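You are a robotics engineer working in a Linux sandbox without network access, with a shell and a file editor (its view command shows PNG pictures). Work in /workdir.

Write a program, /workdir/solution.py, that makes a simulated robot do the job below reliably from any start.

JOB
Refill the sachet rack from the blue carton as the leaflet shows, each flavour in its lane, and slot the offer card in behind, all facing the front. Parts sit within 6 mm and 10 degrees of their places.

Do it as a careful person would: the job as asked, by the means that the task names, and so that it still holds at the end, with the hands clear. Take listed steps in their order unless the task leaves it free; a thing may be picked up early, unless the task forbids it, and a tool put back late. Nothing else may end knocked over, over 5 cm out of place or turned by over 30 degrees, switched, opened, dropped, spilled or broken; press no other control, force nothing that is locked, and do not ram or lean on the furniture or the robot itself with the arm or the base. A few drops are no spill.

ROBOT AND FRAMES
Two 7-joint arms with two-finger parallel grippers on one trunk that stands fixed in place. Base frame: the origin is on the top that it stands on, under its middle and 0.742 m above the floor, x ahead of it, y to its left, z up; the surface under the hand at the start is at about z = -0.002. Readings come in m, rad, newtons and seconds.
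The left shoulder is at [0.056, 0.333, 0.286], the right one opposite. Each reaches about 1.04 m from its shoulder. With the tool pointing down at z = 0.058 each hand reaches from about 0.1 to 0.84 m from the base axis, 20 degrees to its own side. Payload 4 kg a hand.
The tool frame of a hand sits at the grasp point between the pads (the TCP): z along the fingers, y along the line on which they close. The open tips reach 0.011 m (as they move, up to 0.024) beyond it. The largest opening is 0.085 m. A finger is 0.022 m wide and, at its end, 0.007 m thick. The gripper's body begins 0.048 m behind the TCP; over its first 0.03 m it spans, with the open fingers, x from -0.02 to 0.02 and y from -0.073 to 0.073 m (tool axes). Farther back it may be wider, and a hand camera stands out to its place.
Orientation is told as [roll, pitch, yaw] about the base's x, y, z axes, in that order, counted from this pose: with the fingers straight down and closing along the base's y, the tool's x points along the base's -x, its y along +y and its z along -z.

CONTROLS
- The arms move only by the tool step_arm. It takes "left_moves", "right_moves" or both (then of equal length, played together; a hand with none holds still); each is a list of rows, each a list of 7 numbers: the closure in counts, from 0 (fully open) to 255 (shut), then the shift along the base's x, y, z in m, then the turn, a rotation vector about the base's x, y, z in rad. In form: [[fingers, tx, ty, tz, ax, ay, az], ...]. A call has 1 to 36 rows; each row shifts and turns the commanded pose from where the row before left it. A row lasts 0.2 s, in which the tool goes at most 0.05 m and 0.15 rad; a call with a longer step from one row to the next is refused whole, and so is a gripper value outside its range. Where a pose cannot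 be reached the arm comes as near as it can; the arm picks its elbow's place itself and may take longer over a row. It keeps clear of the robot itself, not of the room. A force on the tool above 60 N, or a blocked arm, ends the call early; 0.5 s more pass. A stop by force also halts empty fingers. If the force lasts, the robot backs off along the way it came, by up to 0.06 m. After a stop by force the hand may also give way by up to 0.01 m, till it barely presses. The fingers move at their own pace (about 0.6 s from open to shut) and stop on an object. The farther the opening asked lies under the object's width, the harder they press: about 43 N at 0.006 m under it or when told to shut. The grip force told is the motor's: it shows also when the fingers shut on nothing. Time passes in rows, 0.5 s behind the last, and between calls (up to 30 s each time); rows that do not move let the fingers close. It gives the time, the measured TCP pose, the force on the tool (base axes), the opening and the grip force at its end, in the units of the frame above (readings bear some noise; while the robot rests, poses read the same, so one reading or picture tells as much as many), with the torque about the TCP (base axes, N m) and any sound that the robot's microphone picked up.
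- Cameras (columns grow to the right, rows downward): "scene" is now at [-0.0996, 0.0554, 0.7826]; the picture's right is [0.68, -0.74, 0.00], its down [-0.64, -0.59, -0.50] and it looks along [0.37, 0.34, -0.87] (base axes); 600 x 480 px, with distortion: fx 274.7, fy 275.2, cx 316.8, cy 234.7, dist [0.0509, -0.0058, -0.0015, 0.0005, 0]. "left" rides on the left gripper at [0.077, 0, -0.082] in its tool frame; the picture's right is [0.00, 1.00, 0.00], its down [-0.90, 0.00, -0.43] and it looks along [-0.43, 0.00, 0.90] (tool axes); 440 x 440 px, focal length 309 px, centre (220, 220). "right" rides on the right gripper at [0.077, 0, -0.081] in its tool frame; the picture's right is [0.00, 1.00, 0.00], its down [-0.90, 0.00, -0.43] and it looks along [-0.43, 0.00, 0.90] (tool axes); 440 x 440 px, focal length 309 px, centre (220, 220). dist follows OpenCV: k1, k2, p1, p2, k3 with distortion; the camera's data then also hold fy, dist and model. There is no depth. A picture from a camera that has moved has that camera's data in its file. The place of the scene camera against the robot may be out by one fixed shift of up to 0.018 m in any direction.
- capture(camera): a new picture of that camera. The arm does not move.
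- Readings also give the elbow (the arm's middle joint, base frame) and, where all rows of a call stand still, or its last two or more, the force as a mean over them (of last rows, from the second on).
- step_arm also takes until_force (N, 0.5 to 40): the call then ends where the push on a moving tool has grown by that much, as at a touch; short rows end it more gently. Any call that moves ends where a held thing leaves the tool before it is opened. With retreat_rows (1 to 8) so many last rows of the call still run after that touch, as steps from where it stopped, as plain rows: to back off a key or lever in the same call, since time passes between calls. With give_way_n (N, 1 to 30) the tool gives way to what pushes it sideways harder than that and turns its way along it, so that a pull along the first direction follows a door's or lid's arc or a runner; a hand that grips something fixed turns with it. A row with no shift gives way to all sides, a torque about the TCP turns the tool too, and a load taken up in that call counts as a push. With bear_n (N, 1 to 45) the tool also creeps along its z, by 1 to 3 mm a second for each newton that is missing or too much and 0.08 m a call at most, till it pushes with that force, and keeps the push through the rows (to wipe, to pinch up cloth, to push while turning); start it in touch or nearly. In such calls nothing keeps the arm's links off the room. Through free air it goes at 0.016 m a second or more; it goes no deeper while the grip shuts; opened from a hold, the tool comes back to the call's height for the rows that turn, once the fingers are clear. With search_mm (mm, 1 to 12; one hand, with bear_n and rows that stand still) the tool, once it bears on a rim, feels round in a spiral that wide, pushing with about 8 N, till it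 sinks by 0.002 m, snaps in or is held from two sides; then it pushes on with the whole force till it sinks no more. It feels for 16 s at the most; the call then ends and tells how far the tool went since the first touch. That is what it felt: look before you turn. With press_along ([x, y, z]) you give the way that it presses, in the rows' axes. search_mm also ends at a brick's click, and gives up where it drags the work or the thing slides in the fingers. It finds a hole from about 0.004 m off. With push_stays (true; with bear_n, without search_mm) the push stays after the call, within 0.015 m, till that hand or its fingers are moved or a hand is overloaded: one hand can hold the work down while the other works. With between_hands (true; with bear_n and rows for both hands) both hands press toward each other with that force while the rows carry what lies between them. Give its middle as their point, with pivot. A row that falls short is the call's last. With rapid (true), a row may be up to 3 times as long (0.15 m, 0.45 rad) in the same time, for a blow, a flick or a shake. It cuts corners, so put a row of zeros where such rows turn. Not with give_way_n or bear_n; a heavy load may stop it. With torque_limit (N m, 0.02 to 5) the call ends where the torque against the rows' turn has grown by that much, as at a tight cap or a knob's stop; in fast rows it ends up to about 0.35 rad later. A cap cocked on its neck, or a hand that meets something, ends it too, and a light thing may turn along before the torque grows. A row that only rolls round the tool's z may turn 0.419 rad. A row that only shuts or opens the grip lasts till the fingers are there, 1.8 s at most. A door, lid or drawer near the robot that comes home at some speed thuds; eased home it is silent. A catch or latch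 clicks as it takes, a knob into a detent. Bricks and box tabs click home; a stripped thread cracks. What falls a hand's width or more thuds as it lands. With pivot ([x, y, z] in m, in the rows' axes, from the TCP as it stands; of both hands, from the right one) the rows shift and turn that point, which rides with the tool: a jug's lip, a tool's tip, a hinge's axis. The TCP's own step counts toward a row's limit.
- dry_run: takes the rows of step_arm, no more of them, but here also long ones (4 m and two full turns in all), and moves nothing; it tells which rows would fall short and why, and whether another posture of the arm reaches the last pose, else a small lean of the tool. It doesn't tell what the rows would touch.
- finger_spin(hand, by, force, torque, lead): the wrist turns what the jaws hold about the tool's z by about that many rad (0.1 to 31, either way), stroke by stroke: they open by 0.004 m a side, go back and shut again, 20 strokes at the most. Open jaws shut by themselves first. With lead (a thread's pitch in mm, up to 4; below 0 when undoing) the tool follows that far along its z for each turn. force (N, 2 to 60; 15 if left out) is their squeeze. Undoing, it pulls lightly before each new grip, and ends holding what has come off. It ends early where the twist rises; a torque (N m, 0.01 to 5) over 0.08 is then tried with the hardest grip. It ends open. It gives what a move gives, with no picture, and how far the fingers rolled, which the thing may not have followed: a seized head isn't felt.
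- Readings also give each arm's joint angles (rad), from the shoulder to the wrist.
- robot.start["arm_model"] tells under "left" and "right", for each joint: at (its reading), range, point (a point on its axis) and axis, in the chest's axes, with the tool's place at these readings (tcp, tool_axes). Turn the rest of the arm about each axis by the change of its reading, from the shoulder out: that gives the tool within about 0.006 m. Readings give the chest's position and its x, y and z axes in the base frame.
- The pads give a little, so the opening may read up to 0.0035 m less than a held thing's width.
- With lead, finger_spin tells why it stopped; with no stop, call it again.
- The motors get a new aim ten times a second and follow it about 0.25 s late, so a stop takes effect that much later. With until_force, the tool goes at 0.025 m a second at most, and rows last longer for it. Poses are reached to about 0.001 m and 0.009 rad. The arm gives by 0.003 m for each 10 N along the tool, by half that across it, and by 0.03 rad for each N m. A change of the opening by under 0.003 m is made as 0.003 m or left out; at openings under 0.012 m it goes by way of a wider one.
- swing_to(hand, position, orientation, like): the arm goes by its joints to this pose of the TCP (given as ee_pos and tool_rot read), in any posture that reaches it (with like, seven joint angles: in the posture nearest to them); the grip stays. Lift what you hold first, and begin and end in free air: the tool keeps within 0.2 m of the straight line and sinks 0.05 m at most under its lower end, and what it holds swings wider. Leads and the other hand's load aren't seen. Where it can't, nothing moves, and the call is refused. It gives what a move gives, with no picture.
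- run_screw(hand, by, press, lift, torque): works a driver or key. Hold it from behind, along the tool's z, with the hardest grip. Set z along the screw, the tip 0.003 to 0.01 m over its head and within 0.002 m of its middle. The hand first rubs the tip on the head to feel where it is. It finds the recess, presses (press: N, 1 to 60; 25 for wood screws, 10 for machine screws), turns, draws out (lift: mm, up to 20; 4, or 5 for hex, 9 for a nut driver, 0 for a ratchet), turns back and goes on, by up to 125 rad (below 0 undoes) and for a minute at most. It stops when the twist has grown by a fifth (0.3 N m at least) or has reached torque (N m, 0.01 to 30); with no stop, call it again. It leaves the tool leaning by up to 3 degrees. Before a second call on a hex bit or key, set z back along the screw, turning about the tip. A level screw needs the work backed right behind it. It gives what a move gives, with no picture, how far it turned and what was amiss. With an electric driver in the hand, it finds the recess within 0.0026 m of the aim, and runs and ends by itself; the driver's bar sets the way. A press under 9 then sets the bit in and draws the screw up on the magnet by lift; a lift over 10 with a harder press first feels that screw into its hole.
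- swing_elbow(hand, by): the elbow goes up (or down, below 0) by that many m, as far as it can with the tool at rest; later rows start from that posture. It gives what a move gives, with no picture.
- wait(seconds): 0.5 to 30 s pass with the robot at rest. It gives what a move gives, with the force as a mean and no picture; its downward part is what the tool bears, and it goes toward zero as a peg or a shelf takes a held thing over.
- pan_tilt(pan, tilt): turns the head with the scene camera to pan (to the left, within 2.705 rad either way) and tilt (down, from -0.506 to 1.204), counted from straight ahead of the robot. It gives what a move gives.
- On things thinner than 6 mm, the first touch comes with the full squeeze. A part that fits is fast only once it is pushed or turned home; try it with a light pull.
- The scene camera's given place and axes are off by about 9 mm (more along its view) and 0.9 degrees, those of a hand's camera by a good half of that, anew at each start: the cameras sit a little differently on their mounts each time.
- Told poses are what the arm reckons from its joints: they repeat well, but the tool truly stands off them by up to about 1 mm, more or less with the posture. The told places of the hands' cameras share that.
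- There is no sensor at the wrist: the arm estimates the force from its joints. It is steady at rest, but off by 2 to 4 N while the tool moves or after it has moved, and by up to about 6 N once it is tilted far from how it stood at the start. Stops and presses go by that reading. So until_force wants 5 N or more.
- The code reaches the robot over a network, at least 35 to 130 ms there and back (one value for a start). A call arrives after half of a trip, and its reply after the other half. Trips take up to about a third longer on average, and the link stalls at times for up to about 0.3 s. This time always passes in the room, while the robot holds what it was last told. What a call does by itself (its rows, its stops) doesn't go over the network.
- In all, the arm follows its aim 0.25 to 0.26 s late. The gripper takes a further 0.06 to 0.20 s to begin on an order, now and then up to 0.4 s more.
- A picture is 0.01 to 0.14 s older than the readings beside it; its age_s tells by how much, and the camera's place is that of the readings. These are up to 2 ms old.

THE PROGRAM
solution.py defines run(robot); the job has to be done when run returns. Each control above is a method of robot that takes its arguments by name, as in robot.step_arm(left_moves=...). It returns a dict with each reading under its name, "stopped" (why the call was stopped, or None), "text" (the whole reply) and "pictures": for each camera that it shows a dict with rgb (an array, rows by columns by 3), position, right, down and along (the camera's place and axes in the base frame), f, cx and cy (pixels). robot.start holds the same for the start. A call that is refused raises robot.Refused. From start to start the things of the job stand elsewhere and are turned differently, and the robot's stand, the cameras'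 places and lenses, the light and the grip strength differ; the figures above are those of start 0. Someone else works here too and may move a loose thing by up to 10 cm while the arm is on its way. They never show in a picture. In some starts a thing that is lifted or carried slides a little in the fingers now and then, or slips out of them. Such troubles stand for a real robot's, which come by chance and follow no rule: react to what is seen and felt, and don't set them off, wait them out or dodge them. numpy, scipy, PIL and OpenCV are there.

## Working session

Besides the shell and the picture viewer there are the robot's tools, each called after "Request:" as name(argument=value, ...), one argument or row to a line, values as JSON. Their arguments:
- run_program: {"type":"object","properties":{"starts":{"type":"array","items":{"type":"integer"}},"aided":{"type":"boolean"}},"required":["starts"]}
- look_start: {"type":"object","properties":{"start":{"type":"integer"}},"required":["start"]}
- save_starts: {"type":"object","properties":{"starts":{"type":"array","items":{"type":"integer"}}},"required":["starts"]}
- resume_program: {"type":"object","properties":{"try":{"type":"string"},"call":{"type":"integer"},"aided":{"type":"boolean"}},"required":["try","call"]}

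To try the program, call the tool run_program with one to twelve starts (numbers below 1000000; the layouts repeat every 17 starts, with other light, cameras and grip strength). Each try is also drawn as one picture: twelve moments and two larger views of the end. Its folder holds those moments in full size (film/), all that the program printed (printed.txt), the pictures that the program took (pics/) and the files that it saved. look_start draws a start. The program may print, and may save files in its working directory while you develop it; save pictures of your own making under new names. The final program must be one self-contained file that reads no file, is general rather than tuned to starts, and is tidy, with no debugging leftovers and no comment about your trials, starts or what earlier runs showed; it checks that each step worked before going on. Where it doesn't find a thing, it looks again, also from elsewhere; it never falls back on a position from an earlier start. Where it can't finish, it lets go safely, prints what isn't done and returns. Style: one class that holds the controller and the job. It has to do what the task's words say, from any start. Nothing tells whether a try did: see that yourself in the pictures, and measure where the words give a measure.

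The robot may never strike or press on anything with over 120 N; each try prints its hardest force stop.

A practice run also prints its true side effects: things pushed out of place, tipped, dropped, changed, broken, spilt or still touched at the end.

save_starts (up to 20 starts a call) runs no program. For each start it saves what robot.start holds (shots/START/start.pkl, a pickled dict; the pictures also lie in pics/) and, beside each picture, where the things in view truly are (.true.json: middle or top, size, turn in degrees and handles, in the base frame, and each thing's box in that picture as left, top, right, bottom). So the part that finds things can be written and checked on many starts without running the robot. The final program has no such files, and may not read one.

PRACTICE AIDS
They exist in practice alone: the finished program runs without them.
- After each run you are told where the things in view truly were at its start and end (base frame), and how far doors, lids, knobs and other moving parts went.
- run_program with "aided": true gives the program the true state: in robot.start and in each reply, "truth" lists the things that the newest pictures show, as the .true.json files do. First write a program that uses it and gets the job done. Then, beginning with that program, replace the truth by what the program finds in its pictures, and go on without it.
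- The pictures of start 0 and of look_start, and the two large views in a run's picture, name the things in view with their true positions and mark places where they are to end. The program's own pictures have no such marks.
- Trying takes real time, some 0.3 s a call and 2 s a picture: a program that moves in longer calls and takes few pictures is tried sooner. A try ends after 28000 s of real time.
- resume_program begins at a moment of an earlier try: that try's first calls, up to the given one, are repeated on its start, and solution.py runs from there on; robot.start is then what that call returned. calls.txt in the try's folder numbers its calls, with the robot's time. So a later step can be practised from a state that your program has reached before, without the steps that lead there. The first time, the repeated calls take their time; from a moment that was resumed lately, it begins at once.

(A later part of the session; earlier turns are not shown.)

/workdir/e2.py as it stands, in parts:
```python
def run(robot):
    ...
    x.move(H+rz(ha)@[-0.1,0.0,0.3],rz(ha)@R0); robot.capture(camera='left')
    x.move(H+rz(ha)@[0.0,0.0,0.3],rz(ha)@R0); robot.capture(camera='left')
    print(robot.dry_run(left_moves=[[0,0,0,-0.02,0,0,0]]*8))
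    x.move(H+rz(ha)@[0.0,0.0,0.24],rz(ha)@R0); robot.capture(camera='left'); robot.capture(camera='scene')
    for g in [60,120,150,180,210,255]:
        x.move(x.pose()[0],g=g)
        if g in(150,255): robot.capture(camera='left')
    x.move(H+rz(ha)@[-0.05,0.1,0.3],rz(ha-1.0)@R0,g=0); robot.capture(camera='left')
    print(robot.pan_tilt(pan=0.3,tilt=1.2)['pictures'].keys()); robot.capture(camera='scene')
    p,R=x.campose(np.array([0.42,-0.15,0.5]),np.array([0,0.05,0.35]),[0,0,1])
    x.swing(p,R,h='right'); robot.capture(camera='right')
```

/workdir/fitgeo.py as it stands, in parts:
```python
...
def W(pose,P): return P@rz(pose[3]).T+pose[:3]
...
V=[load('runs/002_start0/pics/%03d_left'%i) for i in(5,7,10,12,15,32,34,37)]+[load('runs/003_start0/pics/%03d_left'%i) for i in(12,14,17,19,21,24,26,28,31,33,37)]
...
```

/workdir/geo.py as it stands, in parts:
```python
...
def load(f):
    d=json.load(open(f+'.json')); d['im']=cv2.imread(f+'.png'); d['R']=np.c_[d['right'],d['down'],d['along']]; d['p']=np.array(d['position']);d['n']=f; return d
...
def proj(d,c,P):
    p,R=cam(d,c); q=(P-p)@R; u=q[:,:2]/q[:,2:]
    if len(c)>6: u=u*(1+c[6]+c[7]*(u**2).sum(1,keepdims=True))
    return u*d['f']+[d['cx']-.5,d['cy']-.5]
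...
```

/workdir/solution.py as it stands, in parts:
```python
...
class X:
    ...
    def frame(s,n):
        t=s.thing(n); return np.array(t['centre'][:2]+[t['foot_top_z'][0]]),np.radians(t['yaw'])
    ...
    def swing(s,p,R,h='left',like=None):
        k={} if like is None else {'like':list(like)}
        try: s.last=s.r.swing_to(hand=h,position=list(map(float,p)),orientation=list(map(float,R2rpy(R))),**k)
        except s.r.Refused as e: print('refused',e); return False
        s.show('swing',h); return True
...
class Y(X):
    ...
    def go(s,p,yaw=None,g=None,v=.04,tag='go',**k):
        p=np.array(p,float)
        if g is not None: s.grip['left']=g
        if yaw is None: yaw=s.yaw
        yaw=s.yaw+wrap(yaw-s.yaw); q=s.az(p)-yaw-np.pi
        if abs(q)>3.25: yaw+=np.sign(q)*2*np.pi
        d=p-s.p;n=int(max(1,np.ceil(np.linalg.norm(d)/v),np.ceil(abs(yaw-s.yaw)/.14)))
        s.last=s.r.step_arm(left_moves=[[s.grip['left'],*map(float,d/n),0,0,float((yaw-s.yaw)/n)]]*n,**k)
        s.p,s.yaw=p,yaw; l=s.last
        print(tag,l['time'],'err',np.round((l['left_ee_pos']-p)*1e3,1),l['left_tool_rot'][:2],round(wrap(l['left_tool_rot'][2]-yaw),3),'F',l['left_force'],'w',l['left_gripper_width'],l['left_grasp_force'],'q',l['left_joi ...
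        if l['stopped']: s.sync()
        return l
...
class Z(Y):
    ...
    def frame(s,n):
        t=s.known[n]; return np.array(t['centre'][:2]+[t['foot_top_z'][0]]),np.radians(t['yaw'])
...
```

```bash
cd /workdir && cat > ortho2.py <<'E'
from fitgeo import *
x=np.load('x.npy');c=x[:8]
V4=[load('runs/004_start0/pics/%03d_left'%i) for i in(5,15,47,54,27)]
def orth(pose,o,a,b,la,lb,VV,s=.0004):
    A,B=np.meshgrid(np.arange(*la,s),np.arange(*lb,s));P=W(pose,np.array(o)+A.reshape(-1,1)*a+B.reshape(-1,1)*b);st=[]
    for d in VV:
        u=proj(d,c,P).reshape(*A.shape,2).astype(np.float32)
        st.append(cv2.remap(d['im'].astype(np.float32),u,None,cv2.INTER_LINEAR,borderValue=(np.nan,)*3))
    im=np.clip(np.nan_to_num(np.nanmedian(st,0))*1.5,0,255).astype(np.uint8)
    for k in range(-15,16):
        r=int(round((k*.01-lb[0])/s));cv2.line(im,(0,r),(14,r),(0,0,255));cv2.putText(im,str(k),(0,r-2),0,.33,(0,0,0))
        r=int(round((k*.01-la[0])/s));cv2.line(im,(r,0),(r,14),(0,0,255));cv2.putText(im,str(k),(r+1,9),0,.33,(0,0,0))
    return im
import warnings;warnings.simplefilter('ignore')
I=np.eye(3)
o=[orth(x[12:16],[0,0,z],I[0],I[1],(-.1,.1),(-.13,.13),V[:3]+V4) for z in(.062,.058,.054)]
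l=orth(x[8:12],[0,-.0835,0],I[0],I[2],(-.14,.14),(-.01,.04),[V[8]])
t=np.hstack(o);b=np.zeros((l.shape[0],t.shape[1],3),np.uint8);b[:,:l.shape[1]]=l
cv2.imwrite('v/a.png',np.vstack([t,b]))
E
python3 ortho2.py
```

```text
(no output)
```

View /workdir/v/a.png

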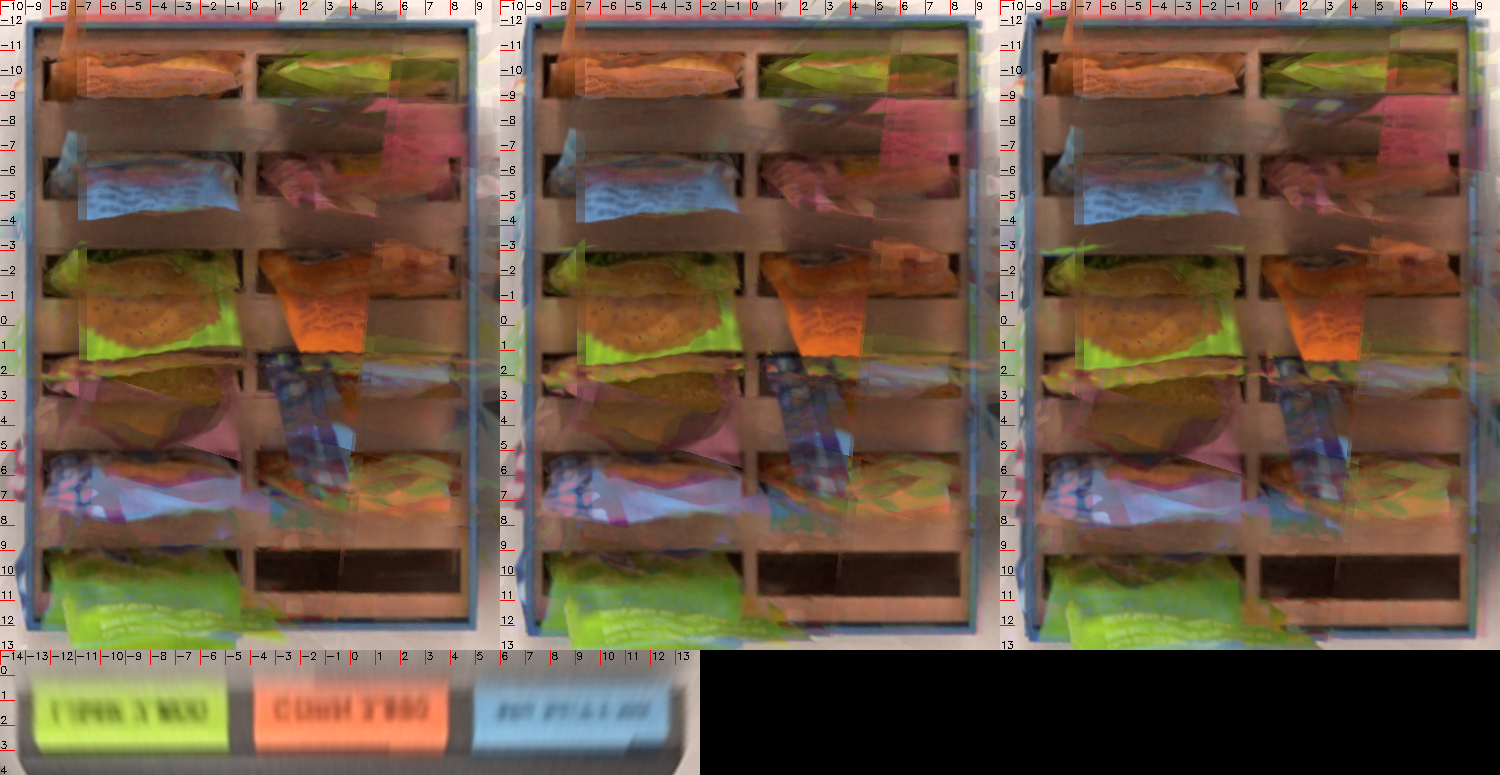

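```bash
cd /workdir && mkdir -p src
cat > src/1_head.py <<'E'
"""Refill the sachet rack from the blue carton and slot the offer card in behind.

The leaflet asks for the back row, the middle row, the front row and then the card.
Poses are 4 x 4 matrices in the base frame and lengths are in metres. Seen from its
front, a thing's own x runs to the right, its y to the back and its z up. The rack, the
carton and the card holder have their origin on the counter; sachets and the card in
their middle.
"""
from itertools import permutations, product
from types import SimpleNamespace

import cv2
import numpy as np
from numpy.linalg import inv, norm
from scipy.optimize import least_squares
from scipy.spatial.transform import Rotation


# ---------------------------------------------------------------- geometry

def shift(x=0.0, y=0.0, z=0.0):
    pose = np.eye(4)
    pose[:3, 3] = x, y, z
    return pose


def turn(x=0.0, y=0.0, z=0.0):
    pose = np.eye(4)
    pose[:3, :3] = cv2.Rodrigues(np.array([x, y, z], float))[0]
    return pose


def nudge(six):
    return shift(*six[:3]) @ turn(*six[3:])


def apply(pose, points):
    return np.asarray(points) @ pose[:3, :3].T + pose[:3, 3]


def turn_between(start, end):
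    return Rotation.from_matrix(end[:3, :3] @ start[:3, :3].T).as_rotvec()


def at_height(pose, z):
    return shift(z=z - pose[2, 3]) @ pose


def unit(vectors):
    return vectors / (norm(vectors, axis=-1, keepdims=True) + 1e-12)


def wrap(angle):
    return (angle + np.pi) % (2 * np.pi) - np.pi


def grid(*axes):
    return np.stack(np.meshgrid(*axes, indexing="ij"), -1).reshape(-1, len(axes))


def span(half, count):
    return np.linspace(-half, half, count)


def box(x, y, z):
    """A box as its low and high corner; a single number stands for minus to plus it."""
    return np.array([(-v, v) if np.isscalar(v) else sorted(v) for v in (x, y, z)]).T


def grown(corners, margin):
    return corners + np.array([[-1], [1]]) * margin


def crossing(eye, points, pose, corners):
    """Where the rays from eye (0) to points (1) enter a box; infinite where they miss."""
    to_box = inv(pose)
    start = apply(to_box, eye)
    hits = (corners[:, None] - start) / (apply(to_box, points) - start + 1e-12)
    enter, leave = hits.min(0).max(1), hits.max(0).min(1)
    return np.where((enter < leave) & (leave > 0), enter, np.inf)


def edge_points(start, end, normal_a, normal_b):
    """Samples of the edge between two faces: rows of point, tangent and both normals."""
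    start, end = np.array(start, float), np.array(end, float)
    count = max(2, int(norm(end - start) / 0.006))
    along = (np.arange(count)[:, None] + 0.8) / (count + 0.6)
    rest = np.r_[unit(end - start), normal_a, normal_b]
    return np.c_[start + along * (end - start), np.tile(rest, (count, 1))]


def box_edges(corners, foot=True):
    (x0, y0, z0), (x1, y1, z1) = corners
    ring = [(x0, y0), (x1, y0), (x1, y1), (x0, y1), (x0, y0)]
    sides = [(0, -1, 0), (1, 0, 0), (0, 1, 0), (-1, 0, 0)]
    edges = []
    for i, side in enumerate(sides):
        edges.append(edge_points((*ring[i], z1), (*ring[i + 1], z1), side, (0, 0, 1)))
        edges.append(edge_points((*ring[i], z0), (*ring[i], z1), side, sides[i - 1]))
        if foot:
            edges.append(edge_points((*ring[i], z0), (*ring[i + 1], z0), side, (0, 0, -1)))
    return np.vstack(edges)


def stair_edges(half_width, profile):
    """The outer edges of a (y, z) profile, listed from the front foot over the top."""
    edges = []
    for a, b in zip(profile, profile[1:] + profile[:1]):
        normal = unit(np.array([0, a[1] - b[1], b[0] - a[0]]))
        for x in (-half_width, half_width):
            edges.append(edge_points((x, *a), (x, *b), (np.sign(x), 0, 0), normal))
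    for y, z in profile[:2] + profile[-2:]:
        edges.append(edge_points((-half_width, y, z), (half_width, y, z),
                                 (0, np.sign(y), 0), (0, 0, 1 if z else -1)))
    return np.vstack(edges)


# ---------------------------------------------------------------- the things

SACHET = box(0.038, 0.0085, 0.0615)
CARD = box(0.09, 0.0015, 0.1)
CARTON = box(0.09, 0.122, (0, 0.062))
HOLDER = box(0.1, 0.035, (0, 0.03))
CARD_SLOT = box(0.095, (0.068, 0.08), (0.07, 0.116))
STEPS = [(-0.0835, 0.03), (-0.035, 0.05), (0.011, 0.07)]
RACK_PROFILE = [(-0.0835, 0), (-0.0835, 0.03), (-0.035, 0.03), (-0.035, 0.05),
                (0.011, 0.05), (0.011, 0.07), (0.0835, 0.07), (0.0835, 0)]
LANES = (-0.087, 0.0, 0.087)
ROWS = {"back": (0.034, 0.07), "middle": (-0.012, 0.05), "front": (-0.058, 0.03)}
POCKET_DEPTH = 0.052
POCKETS = {(row, lane): shift(x, y, floor + SACHET[1, 2])
           for row, (y, floor) in ROWS.items() for lane, x in enumerate(LANES)}
CARTON_SLOTS = [shift(x, y, 0.004 + SACHET[1, 2]) for x in (0.043, -0.043) for y in span(0.1, 6)]
CARD_IN_HOLDER = shift(z=0.006 + CARD[1, 2])
CARD_IN_RACK = shift(0, 0.074, 0.07 + CARD[1, 2])
HUES = {"lime": 82, "corn": 22, "sea salt": 210, "plum": 332}

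# "ink" weighs red, green and blue so that the thing stands out from what is behind it.
MODELS = {
    "rack": SimpleNamespace(
        solids=[box(0.135, (y, 0.0835), (0, z)) for y, z in STEPS] + [CARD_SLOT],
        edges=np.vstack([stair_edges(0.135, RACK_PROFILE), box_edges(CARD_SLOT, foot=False)]),
        ink=(-0.5, -0.3, -0.2), outline=(0.135, 0.0835, 0.05)),
    "carton": SimpleNamespace(
        solids=[CARTON], edges=box_edges(CARTON),
        ink=(-1.2, 0.0, 0.3), outline=(0.09, 0.122, 0.06)),
    "holder": SimpleNamespace(
        solids=[HOLDER], edges=box_edges(HOLDER),
        ink=(1.0, 0.0, -1.0), outline=(0.1, 0.035, 0.03)),
    "card": SimpleNamespace(solids=[CARD], edges=box_edges(CARD), ink=None),
}

# ---------------------------------------------------------------- the robot

DOWN = np.diag([-1.0, 1.0, -1.0, 1.0])
HALF_TURN = turn(z=np.pi)
UPPER_ARM, FOREARM, WRIST_TO_TCP = 0.421, 0.314, 0.31
REACH = (0.25, 0.727)
WRIST_BEND, WRIST_ROLL = 1.95, 3.2
ROWS_PER_CALL, ROW_TURN = 36, 0.13
FULLY_OPEN = 0.0852
JAWS_CLEAR, JAWS_ON_SACHET, JAWS_OFF_SACHET = 0.029, 0.0095, 0.025
GRIP_DEPTH = 0.042
TOUCH_FORCE = 7.0


def fingertip(width):
    """How far the fingertips reach beyond the TCP at this opening."""
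    return np.sqrt(0.0571 ** 2 - (width / 2 - 0.005) ** 2) - 0.0325


def hand_boxes(width):
    """The fingers, their links and the gripper's body, in the tool frame."""
    tip, half = fingertip(width), width / 2
    boxes = [box(0.02, 0.045 + width / 3, (-0.08, -0.048))]
    for side in (-1, 1):
        for x, out, low, high in ((0.011, 0.0075, 0.038, 0.0), (0.014, 0.014, 0.038, 0.02),
                                  (0.02, 0.024, 0.052, 0.038), (0.02, 0.033, 0.075, 0.052)):
            boxes.append(box(x, (side * half, side * (half + out)), (tip - low, tip - high)))
    return boxes


def top_grip(corners, lean):
    """The tool's pose in a flat thing's frame when it pinches the top edge."""
    return shift(z=corners[1, 2] - GRIP_DEPTH) @ turn(y=lean) @ DOWN @ shift(z=-fingertip(0))


def tilt_and_spin(pose):
    """A tool orientation as a spin about the vertical, followed by a tilt."""
    axis = np.cross([0, 0, -1], pose[:3, 2])
    tilt = unit(axis) * np.arctan2(norm(axis), -pose[2, 2])
    level = turn(*-tilt) @ pose @ DOWN
    return tilt, np.arctan2(level[1, 0], level[0, 0])


E
cat > src/2_vision.py <<'E'
# ---------------------------------------------------------------- pictures

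def balanced(rgb):
    """The picture scaled so that the pale counter comes out neutral and near 1."""
    rgb = np.asarray(rgb, np.float32)
    pixels = rgb[::4, ::4].reshape(-1, 3) + 1
    floor = pixels.min(1)
    pale = pixels[(floor >= np.percentile(floor, 78)) & (floor <= np.percentile(floor, 97))]
    return cv2.GaussianBlur(rgb / np.median(pale, axis=0), (0, 0), 0.6)


def hsv(rgb):
    rgb = np.asarray(rgb, np.float32)
    return np.moveaxis(cv2.cvtColor(rgb.reshape(-1, 1, 3), cv2.COLOR_RGB2HSV).reshape(rgb.shape), -1, 0)


def hue_gap(hue, other):
    return abs((hue - other + 180) % 360 - 180)


def has_flavour(rgb, flavour):
    hue, saturation, value = hsv(rgb)
    return (hue_gap(hue, HUES[flavour]) < 24) & (saturation > 0.22) & (value > 0.15)


def looks_like(rgb, name):
    hue, saturation, value = hsv(cv2.GaussianBlur(rgb, (0, 0), 1.0))
    if name == "rack":
        return (value < 0.62) & (saturation * value < 0.1)
    if name == "carton":
        return (saturation > 0.3) & (hue_gap(hue, 150) > 40)
    return (hue_gap(hue, 34) < 24) & (saturation > 0.25) & (value > 0.25)


def project(view, points, camera=None):
    """Pixel columns and rows of points; far outside the picture for those behind it."""
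    camera = view.camera if camera is None else camera
    local = (np.asarray(points) - camera[:3, 3]) @ camera[:3, :3]
    flat = local[..., :2] / np.maximum(local[..., 2:], 1e-3)
    r2 = np.minimum((flat ** 2).sum(-1, keepdims=True), 4)
    return flat * (1 + view.dist[0] * r2 + view.dist[1] * r2 ** 2) * view.focal + view.centre


def in_frame(view, pixels, border=4):
    return ((pixels >= border) & (pixels < np.array(view.rgb.shape[1::-1]) - border)).all(-1)


def sample(image, pixels):
    """The image's values at an array of (column, row) positions."""
    flat = np.clip(pixels, -1e4, 1e4).astype(np.float32).reshape(-1, 2)
    padded = np.resize(flat, (len(flat) // 512 + 1, 512, 2))
    values = cv2.remap(image, padded, None, cv2.INTER_LINEAR)
    return values.reshape(-1, *image.shape[2:])[:len(flat)].reshape(pixels.shape[:-1] + image.shape[2:])


def in_sight(view, points, solids):
    """Which points lie in the picture with no solid and no part of the hand before them."""
    seen = in_frame(view, project(view, points))
    for pose, corners in [*solids, *view.hand]:
        seen &= crossing(view.camera[:3, 3], points, pose, corners) >= 1
    return seen


def outline(view, model, pose, others):
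    """The model's visible outline: own points, their pixels and the inward normals there."""
    eye = view.camera[:3, 3]
    points, tangents, normals_a, normals_b = np.split(model.edges, 4, axis=1)
    to_eye = apply(inv(pose), eye) - points
    sees_a, sees_b = (to_eye * normals_a).sum(1) > 0, (to_eye * normals_b).sum(1) > 0
    world = apply(pose, points)
    own = np.min([crossing(eye, world, pose, grown(s, -4e-4)) for s in model.solids], axis=0)
    keep = (sees_a | sees_b) & (own >= 1) if model.ink is None else (sees_a != sees_b) & np.isinf(own)
    keep &= in_sight(view, world, others)
    points, pixels = points[keep], project(view, world[keep])
    along = unit(project(view, apply(pose, points + 1e-3 * tangents[keep])) - pixels)
    across = along[:, ::-1] * (-1, 1)
    inside = project(view, apply(pose, points - 1e-3 * (normals_a + normals_b)[keep])) - pixels
    return points, pixels, across * np.sign((across * inside).sum(1, keepdims=True))


def match_edges(view, model, pose, others, reach):
    """For each outline point, the picture's strongest fitting edge within reach pixels."""
    points, pixels, across = outline(view, model, pose, others)
    steps = np.arange(-reach - 1.5, reach + 1.51, 0.5)
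    spots = pixels[:, None] + steps[:, None] * across[:, None]
    along = (across[:, ::-1] * (-1, 1))[:, None]
    colours = np.mean([sample(view.rgb, spots + k * along) for k in (-2, -1, 0, 1, 2)], axis=0)
    change = colours[:, 4:] + colours[:, 3:-1] - colours[:, 1:-3] - colours[:, :-4]
    strength = norm(change, axis=2) * 0.7 if model.ink is None else change @ model.ink
    peak = strength.argmax(1)
    inner = np.clip(peak, 1, strength.shape[1] - 2)
    before, best, after = (strength[np.arange(len(inner)), inner + k] for k in (-1, 0, 1))
    offset = steps[2:-2][inner] + 0.25 * (before - after) / np.minimum(before - 2 * best + after, -1e-6)
    return SimpleNamespace(points=points, pixels=pixels + offset[:, None] * across, across=across,
                           found=(peak == inner) & (best > 0.13))


def misfit(view, matches, pose, camera=None):
    """How many pixels each outline point lies off its matched edge."""
    return ((project(view, apply(pose, matches.points), camera) - matches.pixels) * matches.across).sum(1)


def best_offset(view, model, pose, others, offsets):
    """Of the pose's nudges in offsets, the one that lays the outline best on edges."""
    points, _, across = outline(view, model, pose, others)
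    if not len(points):
        return pose
    smooth = cv2.GaussianBlur(view.rgb, (0, 0), 0.8)
    dx, dy = cv2.Sobel(smooth, cv2.CV_32F, 1, 0), cv2.Sobel(smooth, cv2.CV_32F, 0, 1)
    turned = np.einsum("kij,nj->kni", Rotation.from_rotvec(offsets[:, 3:]).as_matrix(), points)
    pixels = project(view, apply(pose, turned + offsets[:, None, :3]))
    sectors = np.round(np.arctan2(across[:, 1], across[:, 0]) * 8 / np.pi) % 16
    score = np.zeros(len(offsets))
    for sector in np.unique(sectors):
        change = dx * float(np.cos(sector * np.pi / 8)) + dy * float(np.sin(sector * np.pi / 8))
        strength = norm(change, axis=2) * 0.7 if model.ink is None else change @ np.float32(model.ink)
        strength = cv2.GaussianBlur(np.clip(strength, 0, 0.8), (0, 0), 1.5)
        score += sample(strength, pixels[:, sectors == sector]).sum(1)
    return pose @ nudge(offsets[score.argmax()])


def fit_pose(views, model, pose, others, freedom, reaches=(5, 3, 2)):
    """The pose laid on the pictures' edges; freedom is how far each of its six parts may be off."""
    freedom = np.array(freedom, float)
    amount = np.zeros(6)
    for reach in reaches:
        matched = [match_edges(view, model, pose @ nudge(amount * freedom), others, reach) for view in views]

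        def residuals(trial):
            moved = pose @ nudge(trial * freedom)
            return np.concatenate([trial] + [misfit(v, m, moved)[m.found] for v, m in zip(views, matched)])

        amount = least_squares(residuals, amount, loss="soft_l1", f_scale=reach / 6, max_nfev=12).x
    return pose @ nudge(amount * freedom)


def support(view, model, pose, others):
    """The share of the outline that lies on edges, and how many points hold its weaker direction."""
    matches = match_edges(view, model, pose, others, 2.5)
    good = matches.found & (abs(misfit(view, matches, pose)) < 1.3)
    normals = matches.across[good]
    return good.sum() / max(len(good), 20), np.linalg.eigvalsh(normals.T @ normals)[0]


def likely_poses(view, name, counter, shoulder, count=3):
    """Rough poses within the arm's reach where a patch has the thing's colour and footprint."""
    cell = 0.008
    half_x, half_y, height = MODELS[name].outline
    ticks = np.arange(-0.85, 0.85, cell)
    ground = grid(ticks + shoulder[0], ticks + shoulder[1], [counter + height])
    patch = sample(looks_like(view.rgb, name).astype(np.float32), project(view, ground)) - 0.5
    plan = (patch * in_sight(view, ground, [])).reshape(len(ticks), -1).astype(np.float32)
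    yaws = np.radians(np.arange(0, 180, 6))
    scores = []
    for yaw in yaws:
        local = abs(apply(turn(z=-yaw), grid(span(25 * cell, 51), span(25 * cell, 51), [0])))
        beyond = np.maximum(local[:, 0] - half_x, local[:, 1] - half_y)
        inside, rim = beyond < 0, (beyond > 0.008) & (beyond < 0.035)
        scores.append(cv2.filter2D(plan, -1, (inside / inside.sum() - rim / rim.sum()).reshape(51, 51)))
    best, best_yaw = np.max(scores, axis=0).ravel(), yaws[np.argmax(scores, axis=0).ravel()]
    poses = []
    while len(poses) < count and best.max() > 0.35:
        spot = ground[best.argmax()]
        poses.append(shift(spot[0], spot[1], counter) @ turn(z=best_yaw[best.argmax()]))
        best[norm(ground - spot, axis=1) < 0.05] = 0
    return poses


def face_points(side, xs, zs):
    """Points on a sachet's front (side -1) or back (side 1), which bulge like a pillow."""
    points = grid(xs, [0.0], zs)
    points[:, 1] = side * SACHET[1, 1] * np.prod(1 - (points / SACHET[1])[:, ::2] ** 4, axis=1)
    return points


E
cat > src/3_ctrl.py <<'E'
class RackFiller:
    """Drives the arms and does the job. A step that cannot be done raises RuntimeError."""

    def __init__(self, robot):
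        self.robot = robot
        self.reading = robot.start
        self.aim = {hand: self.tool(hand) for hand in ("left", "right")}
        self.jaws = {"left": FULLY_OPEN, "right": FULLY_OPEN}
        self.shoulder = {}
        for hand, arm in robot.start["arm_model"].items():
            self.shoulder[hand] = np.add(robot.start["chest position"], [*arm["point"][0][:2], arm["point"][1][2]])
        self.mount = np.eye(4)      # the left camera's true place, from its told one
        self.counter = 0.0
        self.things = {}            # name: pose
        self.lanes = ()             # the flavours from left to right
        self.stock = {}             # carton slot: (flavour, pose in the carton)
        self.filled = {}            # pocket: flavour
        self.held = None            # (the thing's pose in the tool frame, its box)
        self.card_done = False

    # ------------------------------------------------------------ moving

    def tool(self, hand="left"):
        pose = shift(*self.reading[f"{hand}_ee_pos"])
        pose[:3, :3] = Rotation.from_euler("xyz", self.reading[f"{hand}_tool_rot"]).as_matrix()
        return pose @ DOWN

    def posture(self, pose, hand="left"):
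        """Shoulder-to-wrist distance, wrist bend and wrist roll with the elbow up."""
        to_wrist = pose[:3, 3] - WRIST_TO_TCP * pose[:3, 2] - self.shoulder[hand]
        distance, line = norm(to_wrist), unit(to_wrist)
        along = min((UPPER_ARM ** 2 - FOREARM ** 2 + distance ** 2) / (2 * distance), UPPER_ARM)
        elbow = along * line + np.sqrt(UPPER_ARM ** 2 - along ** 2) * unit([0, 0, 1] - line[2] * line)
        forearm = unit(to_wrist - elbow)
        hinge = np.cross(forearm, pose[:3, 2])
        return (distance, np.arccos(np.clip(forearm @ pose[:3, 2], -1, 1)),
                np.arctan2(-hinge @ pose[:3, 0], -hinge @ pose[:3, 1]))

    def reach_margin(self, pose, hand="left"):
        """How far inside the arm's range a tool pose lies."""
        distance, bend, _ = self.posture(pose, hand)
        return min(distance - REACH[0], REACH[1] - distance, 0.1 * (WRIST_BEND - bend))

    def path(self, goals, hand, step):
        """Poses through the goals, a row apart, with the wrist rolling the way it has room for."""
        poses = [self.aim[hand]]
        roll = self.reading[f"{hand}_joint angles"][6]
        for goal in goals:
            start = poses[-1]
            (tilt, spin), (end_tilt, end_spin) = tilt_and_spin(start), tilt_and_spin(goal)
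            way, short = goal[:3, 3] - start[:3, 3], wrap(end_spin - spin)
            options = []
            for sweep in (short, short - np.copysign(2 * np.pi, short)):
                count = int(max(norm(way) / step, (abs(sweep) + norm(end_tilt - tilt)) / ROW_TURN)) + 1
                leg = [shift(*start[:3, 3] + t * way) @ turn(*tilt + t * (end_tilt - tilt))
                       @ turn(z=spin + t * sweep) @ DOWN for t in np.arange(1, count + 1) / count]
                end_roll = np.unwrap([roll] + [self.posture(pose, hand)[2] for pose in leg])[-1]
                options.append((max(abs(end_roll) - WRIST_ROLL, 0) + 0.04 * abs(sweep), end_roll, leg))
            _, roll, leg = min(options, key=lambda option: option[0])
            poses += leg
        return poses

    def rows(self, poses, hand):
        counts = int(round(255 * (1 - self.jaws[hand] / FULLY_OPEN)))
        return [[counts, *(b[:3, 3] - a[:3, 3]).tolist(), *turn_between(a, b).tolist()]
                for a, b in zip(poses, poses[1:])]

    def can_follow(self, *goals, hand="left"):
        poses = self.path(goals, hand, 0.04)
        stride = len(poses) // (ROWS_PER_CALL - len(goals)) + 1
        kept = [pose for i, pose in enumerate(poses)
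                if i % stride == 0 or any(np.allclose(pose, goal, atol=1e-6) for goal in goals)]
        try:
            reply = self.robot.dry_run(**{f"{hand}_moves": self.rows(kept, hand)})
        except self.robot.Refused:
            return False
        return "every row is in reach" in reply["text"]

    def move(self, *goals, hand="left", step=0.04, **options):
        """Move through the goals; tells whether the tool got to the last one."""
        poses = self.path(goals, hand, step)
        poses.append(poses[-1])
        for first in range(0, len(poses) - 1, ROWS_PER_CALL):
            part = poses[first:first + ROWS_PER_CALL + 1]
            self.reading = self.robot.step_arm(**{f"{hand}_moves": self.rows(part, hand)}, **options)
            here = self.tool(hand)
            twist = turn_between(here, part[-1])
            on_course = norm(twist) < 0.025 and "measured" not in (self.reading["stopped"] or "")
            # The wrist sticks a little, so its aim is mostly the pose asked and not the pose read.
            self.aim[hand] = here.copy()
            self.aim[hand][:3, :3] = turn(*twist * (0.75 if on_course else 0))[:3, :3] @ here[:3, :3]
            if self.reading["stopped"] or not on_course or norm(here[:3, 3] - part[-1][:3, 3]) > 0.006:
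                return False
        return True

    def must_move(self, *goals, **options):
        if not self.move(*goals, **options):
            raise RuntimeError(f"the arm was held up ({self.reading['stopped'] or 'out of reach'})")

    def set_jaws(self, width, hand="left"):
        self.jaws[hand] = width
        self.reading = self.robot.step_arm(**{f"{hand}_moves": self.rows([self.aim[hand]] * 3, hand)})

    def grips(self, hand="left"):
        """Whether something keeps the jaws from closing to the opening asked."""
        return (self.reading[f"{hand}_grasp_force"] > 1.5
                and self.reading[f"{hand}_gripper_width"] > max(self.jaws[hand], 0.0012))

    def rise(self, height):
        """Straight up to a height over the counter, drawing in where the arm is at full stretch."""
        if self.aim["left"][2, 3] < self.counter + height - 0.002:
            self.move(self.drawn_in(at_height(self.aim["left"], self.counter + height)))

    def drawn_in(self, pose):
        inward = unit((self.shoulder["left"] - pose[:3, 3]) * (1, 1, 0))
        for _ in range(30):
            if self.posture(pose)[0] < REACH[1]:
                break
            pose = shift(*0.01 * inward) @ pose
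        return pose

    def travel(self, goal):
        """Take the empty left hand to a pose, over everything that stands on the counter."""
        level = self.counter + 0.25
        ends = [self.drawn_in(at_height(pose, max(pose[2, 3], level))) for pose in (self.aim["left"], goal)]
        return self.move(*ends, goal)

    def park_right_arm(self):
        """Draw the right hand up and back towards its shoulder, out of the left arm's way."""
        outward = unit((self.tool("right")[:3, 3] - self.shoulder["right"]) * (1, 1, 0))
        self.right_rest = at_height(shift(*self.shoulder["right"] + 0.29 * outward) @ DOWN, 0.42)
        self.move(at_height(self.aim["right"], 0.42), self.right_rest, hand="right")

E
cat > src/4_look.py <<'E'
    # ------------------------------------------------------------ looking

    def look(self, camera="left"):
        picture = self.robot.capture(camera=camera)["pictures"][camera]
        told = shift(*picture["position"])
        told[:3, :3] = np.column_stack([picture[axis] for axis in ("right", "down", "along")])
        hand = []
        if camera == "left":
            hand = [(self.tool(), grown(part, 0.004)) for part in hand_boxes(self.reading["left_gripper_width"])]
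            if self.held:
                hand.append((self.tool() @ self.held[0], grown(self.held[1], 0.003)))
        return SimpleNamespace(
            rgb=balanced(picture["rgb"]), told=told, camera=told @ self.mount if camera == "left" else told,
            focal=np.array([picture["f"], picture.get("fy", picture["f"])]), hand=hand,
            centre=np.array([picture["cx"], picture["cy"]]) - 0.5, dist=picture.get("dist", (0, 0)))

    def look_from(self, thing, place, spin=0.0, roll=0.0):
        """A picture with the TCP at a place in a thing's frame, swung about the thing into reach."""
        pose = thing @ shift(*place) @ turn(x=roll) @ turn(z=spin) @ DOWN
        pivot = shift(*apply(thing, [0, 0, 0.1]))
        inward = np.cross(unit((pivot[:3, 3] - self.shoulder["left"]) * (1, 1, 0)), [0, 0, 1])
        for _ in range(20):
            if self.posture(pose)[0] < REACH[1] - 0.01:
                break
            pose = pivot @ turn(*0.03 * inward) @ inv(pivot) @ pose
        self.travel(pose)
        return self.look()

    def sachets(self):
        """Flavour and pose of each sachet known to stand in the carton or the rack."""
        return ([(flavour, self.things["carton"] @ pose) for flavour, pose in self.stock.values()]
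                + [(flavour, self.things["rack"] @ POCKETS[pocket]) for pocket, flavour in self.filled.items()])

    def solids(self, but=None):
        """Pose and box of all that is known to block the view."""
        return ([(pose, solid) for name, pose in self.things.items() if name != but for solid in MODELS[name].solids]
                + [(pose, SACHET) for _, pose in self.sachets()])

    def cover(self, name, pose):
        """What may hide the outline of a thing at this pose, including what stands in it."""
        if name == "carton" and not self.stock:
            return self.solids(but=name) + [(pose @ slot, SACHET) for slot in CARTON_SLOTS]
        if name == "holder" and "card" not in self.things:
            return self.solids(but=name) + [(pose @ CARD_IN_HOLDER, grown(CARD, 0.003))]
        known, self.things = self.things, {**self.things, name: pose}
        solids, self.things = self.solids(but=name), known
        return solids

    def snap(self, view, name, guess):
        """A rough pose laid on one picture's edges, with the share of its outline found there."""
        model, pose = MODELS[name], guess
        for reach, swing, rise in ((0.03, 0.16, [0]), (0.009, 0.04, span(0.016, 5))):
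            offsets = grid(span(reach, 11), span(reach, 11), rise, [0], [0], span(swing, 9 if len(rise) == 1 else 5))
            pose = best_offset(view, model, pose, self.cover(name, pose), offsets)
        others = self.cover(name, pose)
        pose = fit_pose([view], model, pose, others, (0.01, 0.01, 0.01, 0.004, 0.004, 0.05))
        share, weaker = support(view, model, pose, others)
        level = shift(*pose[:3, 3]) @ turn(z=np.arctan2(pose[1, 0], pose[0, 0]))
        return level, share if weaker > 3 else 0.0

    def spot(self, view, name):
        """Search a picture for a thing and note its pose if it is there."""
        guesses = likely_poses(view, name, self.counter, self.shoulder["left"])
        if name == "rack":
            guesses += [guess @ HALF_TURN for guess in guesses]
        pose, share = max((self.snap(view, name, guess) for guess in guesses),
                          key=lambda found: found[1], default=(None, 0.0))
        if share > 0.6:
            self.things[name] = at_height(pose, self.counter)
        return share > 0.6

    def search_views(self):
        """The head camera's picture, then the hand's from a fan of places round its shoulder."""
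        yield self.look("scene")
        for radius, bearing in product((0.42, 0.27), np.radians([20, -10, 50, -40, 80, -65])):
            place = self.shoulder["left"] + radius * np.array([np.cos(bearing), np.sin(bearing), 0])
            self.travel(at_height(shift(*place), 0.42) @ turn(z=bearing + np.pi) @ turn(y=0.35) @ DOWN)
            yield self.look()

    def find(self, name):
        """Find a thing and make sure of it in a picture from right above it."""
        for view in self.search_views():
            if self.spot(view, name):
                pose = self.roomy_way_round(self.things[name])
                if self.spot(self.look_from(pose, (0, 0, 0.3)), name):
                    return
        raise RuntimeError(f"the {name} is nowhere to be seen")

    def roomy_way_round(self, pose):
        """Of a pose and its reverse, the one over which the wrist is nearer the middle of its roll."""
        return min(pose, pose @ HALF_TURN, key=lambda way: abs(self.posture(at_height(way, 0.25) @ DOWN)[2]))

    def survey(self):
        """Find carton and rack, calibrate the hand camera on them and read labels and sachets."""
        self.find("rack")
        self.find("carton")
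        rack, carton = self.things["rack"], self.roomy_way_round(self.things["carton"])
        self.things["carton"] = carton
        carton_views = [self.look_from(carton, *vantage) for vantage in (
            ((0, 0.13, 0.25), 0, -0.5), ((0, 0.03, 0.24), 0, -0.15), ((0, -0.03, 0.24), 0, 0.15),
            ((0, -0.13, 0.25), 0, 0.5), ((0, -0.05, 0.28), np.pi / 2))]
        rack_views = [self.look_from(rack, *vantage) for vantage in (
            ((-0.04, -0.09, 0.25), np.pi / 2, 0.2), ((0, 0, 0.27),), ((0, 0.05, 0.26), -np.pi / 2),
            ((0.03, 0, 0.27), -2.6))]
        self.calibrate([("carton", view) for view in carton_views] + [("rack", view) for view in rack_views])
        self.read_lanes(rack_views[0])
        self.read_stock(carton_views)

    def calibrate(self, shots):
        """Solve for the camera's mounting, the counter's height and the poses in (name, view) shots."""
        seen = [self.snap(view, name, self.things[name]) for name, view in shots]
        starts = [pose for pose, share in seen if share > 0.5]
        views = [shot for shot, (_, share) in zip(shots, seen) if share > 0.5]
        if len(views) < 0.7 * len(shots):
            raise RuntimeError("the carton and the rack do not show clearly")
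        scale = np.r_[[0.006] * 3, [0.012] * 3, 0.01, [0.02, 0.02, 0.05] * 2]

        def unpack(amount):
            values = amount * scale
            return nudge(values[:6]), {name: self.things[name] @ shift(x, y, values[6]) @ turn(z=yaw)
                                       for name, (x, y, yaw) in zip(("rack", "carton"), values[7:].reshape(2, 3))}

        def residuals(amount):
            mount, poses = unpack(amount)
            return np.concatenate([amount] + [misfit(view, matches, poses[name], view.told @ mount)[matches.found]
                                              for (name, view), matches in zip(views, matched)])

        solution = np.zeros(len(scale))
        for reach, tolerance in ((3, 3.0), (3, 0.5), (2, 0.3)):
            matched = [match_edges(view, MODELS[name], pose, self.cover(name, pose), reach)
                       for (name, view), pose in zip(views, starts)]
            solution = least_squares(residuals, solution, loss="soft_l1", f_scale=tolerance, max_nfev=25).x
            self.mount, poses = unpack(solution)
            starts = [poses[name] for name, _ in views]
            for _, view in shots:
                view.camera = view.told @ self.mount
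        self.things.update(poses)
        self.counter = poses["rack"][2, 3]

    def read_lanes(self, view):
        """The lanes' flavours, from the labels on the rack's front."""
        labels = [sample(view.rgb, project(view, apply(
            self.things["rack"], grid(x + span(0.033, 12), [STEPS[0][0]], [0.008, 0.015, 0.022])))) for x in LANES]
        shares = {order: [has_flavour(label, flavour).mean() for label, flavour in zip(labels, order)]
                  for order in permutations(HUES, len(LANES))}
        self.lanes = max(shares, key=lambda order: sum(shares[order]))
        if min(shares[self.lanes]) < 0.25:
            raise RuntimeError("the lane labels cannot be read")

    def face_colours(self, views, pose, side, heights, others):
        """The colours that the views show of one face of a sachet."""
        points = apply(pose, face_points(side, span(0.022, 12), heights))
        colours = [np.empty((0, 3))]
        for view in views:
            if side * unit(view.camera[:3, 3] - points.mean(0)) @ pose[:3, 1] > 0.12:
                colours.append(sample(view.rgb, project(view, points))[in_sight(view, points, others)])
        return np.vstack(colours)

    def read_stock(self, views):
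        """Each sachet's flavour, by its plain top band, and its front, by the cracker printed there."""
        carton = self.things["carton"]
        self.stock = {}
        for index, slot in enumerate(CARTON_SLOTS):
            others = [(carton @ other, box(0.04, 0.005, 0.063)) for other in CARTON_SLOTS if other is not slot]
            bands = [self.face_colours(views, carton @ slot, side, (0.049, 0.052, 0.055), others) for side in (-1, 1)]
            shares = {flavour: min(has_flavour(band, flavour).mean() if len(band) else 0 for band in bands)
                      for flavour in HUES}
            flavour = max(shares, key=shares.get)
            if shares[flavour] < 0.6:
                continue
            printed = []
            for side, band in zip((-1, 1), bands):
                middle = self.face_colours(views, carton @ slot, side, np.linspace(0.008, 0.03, 8), others)
                printed.append(np.mean(norm(unit(middle) - unit(np.median(band, axis=0)), axis=1)))
            self.log("slot", index, flavour, np.round(sorted(shares.values())[-2:], 2), np.round(printed, 3), np.round(np.median(hsv(np.vstack(bands)), axis=1), 2))  # DEV
            self.stock[index] = (flavour, slot if printed[0] > printed[1] else slot @ HALF_TURN)

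    def track(self, name):
        """Refresh a thing's pose from where the hand is; False if it is no longer there."""
        view, model = self.look(), MODELS[name]
        others = self.solids(but=name)
        pose = fit_pose([view], model, self.things[name], others, (0.001, 0.001, 0, 0, 0, 0.003))
        share, weaker = support(view, model, pose, others)
        self.log("track", name, round(share, 2), round(weaker, 1), np.round(apply(inv(self.things[name]), pose[:3, 3]) * 1e3, 1), self.check(name, pose))  # DEV
        if share > 0.55:
            self.things[name] = pose
        return share > 0.55

E
cat > src/6_job.py <<'E'
    # ------------------------------------------------------------ the job

    def best_grip(self, corners, stations):
        """The top pinch, leaning as little as it can, with which the arm reaches all the stations."""
        def cost(lean):
            margin = min(self.reach_margin(pose @ top_grip(corners, lean)) for pose in stations)
            return abs(lean) - 30 * min(margin, 0.015)

        grips = [top_grip(corners, lean) for lean in sorted(span(0.42, 15), key=cost)]
        for grip in grips[:8]:
            if self.can_follow(*[pose @ grip for pose in stations]):
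                return grip
        raise RuntimeError("no grip reaches both the thing and its place")

    def carry_route(self, start, pocket):
        """A sachet's way from where it stands: up, to the rack's end, along its row, over its pocket."""
        rack = self.things["rack"]
        level = self.counter + 0.15 + SACHET[1, 2]
        end = np.copysign(0.175, apply(inv(rack), start[:3, 3])[0])
        return [at_height(pose, level)
                for pose in (start, rack @ shift(end, POCKETS[pocket][1, 3]), rack @ POCKETS[pocket])]

    def lower_into(self, place, depth, offsets):
        """Lower the held thing to a place in the rack; off a rim, it tries again a little aside."""
        in_tool, corners = self.held
        foot = [0, 0, corners[0, 2]]
        for x, y in offsets:
            goal = self.things["rack"] @ shift(x, y) @ place
            self.move(shift(z=depth + 0.022) @ goal @ inv(in_tool), step=0.02)
            if not self.grips():
                return False
            way = apply(goal, foot) - apply(self.tool() @ in_tool, foot) - [0, 0, 0.003]
            self.move(shift(*way) @ self.aim["left"], step=0.005, until_force=TOUCH_FORCE)
            short = (self.tool() @ in_tool)[2, 3] - goal[2, 3]
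            self.log("lower", x, y, round(short, 4), self.check_held())  # DEV
            if short < 0.021 or not self.grips():
                return True
        return False

    def let_go(self, width):
        self.set_jaws(width)
        self.held = None
        self.move(shift(z=0.06) @ self.aim["left"], step=0.02)

    def fill(self, pocket):
        flavour = self.lanes[pocket[1]]
        for _ in range(4):
            slots = [slot for slot, (kind, _) in self.stock.items() if kind == flavour]
            if not slots:
                raise RuntimeError(f"the carton has no {flavour} sachet left")
            facing = inv(self.things["rack"]) @ self.things["carton"]
            slot = min(slots, key=lambda s: round((facing @ self.stock[s][1])[1, 1], 3))
            stands = self.things["carton"] @ self.stock[slot][1]
            route = self.carry_route(stands, pocket)
            grip = self.best_grip(SACHET, [route[0], stands, *route, self.things["rack"] @ POCKETS[pocket]])
            return

    def run(self):
        self.park_right_arm()
        self.survey()


def run(robot):
    RackFiller(robot).run()
E
grep -A12 "SACHET 5" runs/005_start5/log.txt | grep "go 130.3" | cut -c1-300
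```

```text
go 130.3 err [26.6 36.3  0.6] [0.002, 0.002] 0.01 F [0.8, 0.2, -0.5] w 0.0109 0.1 q -0.093 -0.614 stopped in row 9 (left hand): the held thing left the tool; the commanded pose is now the measured one 
```

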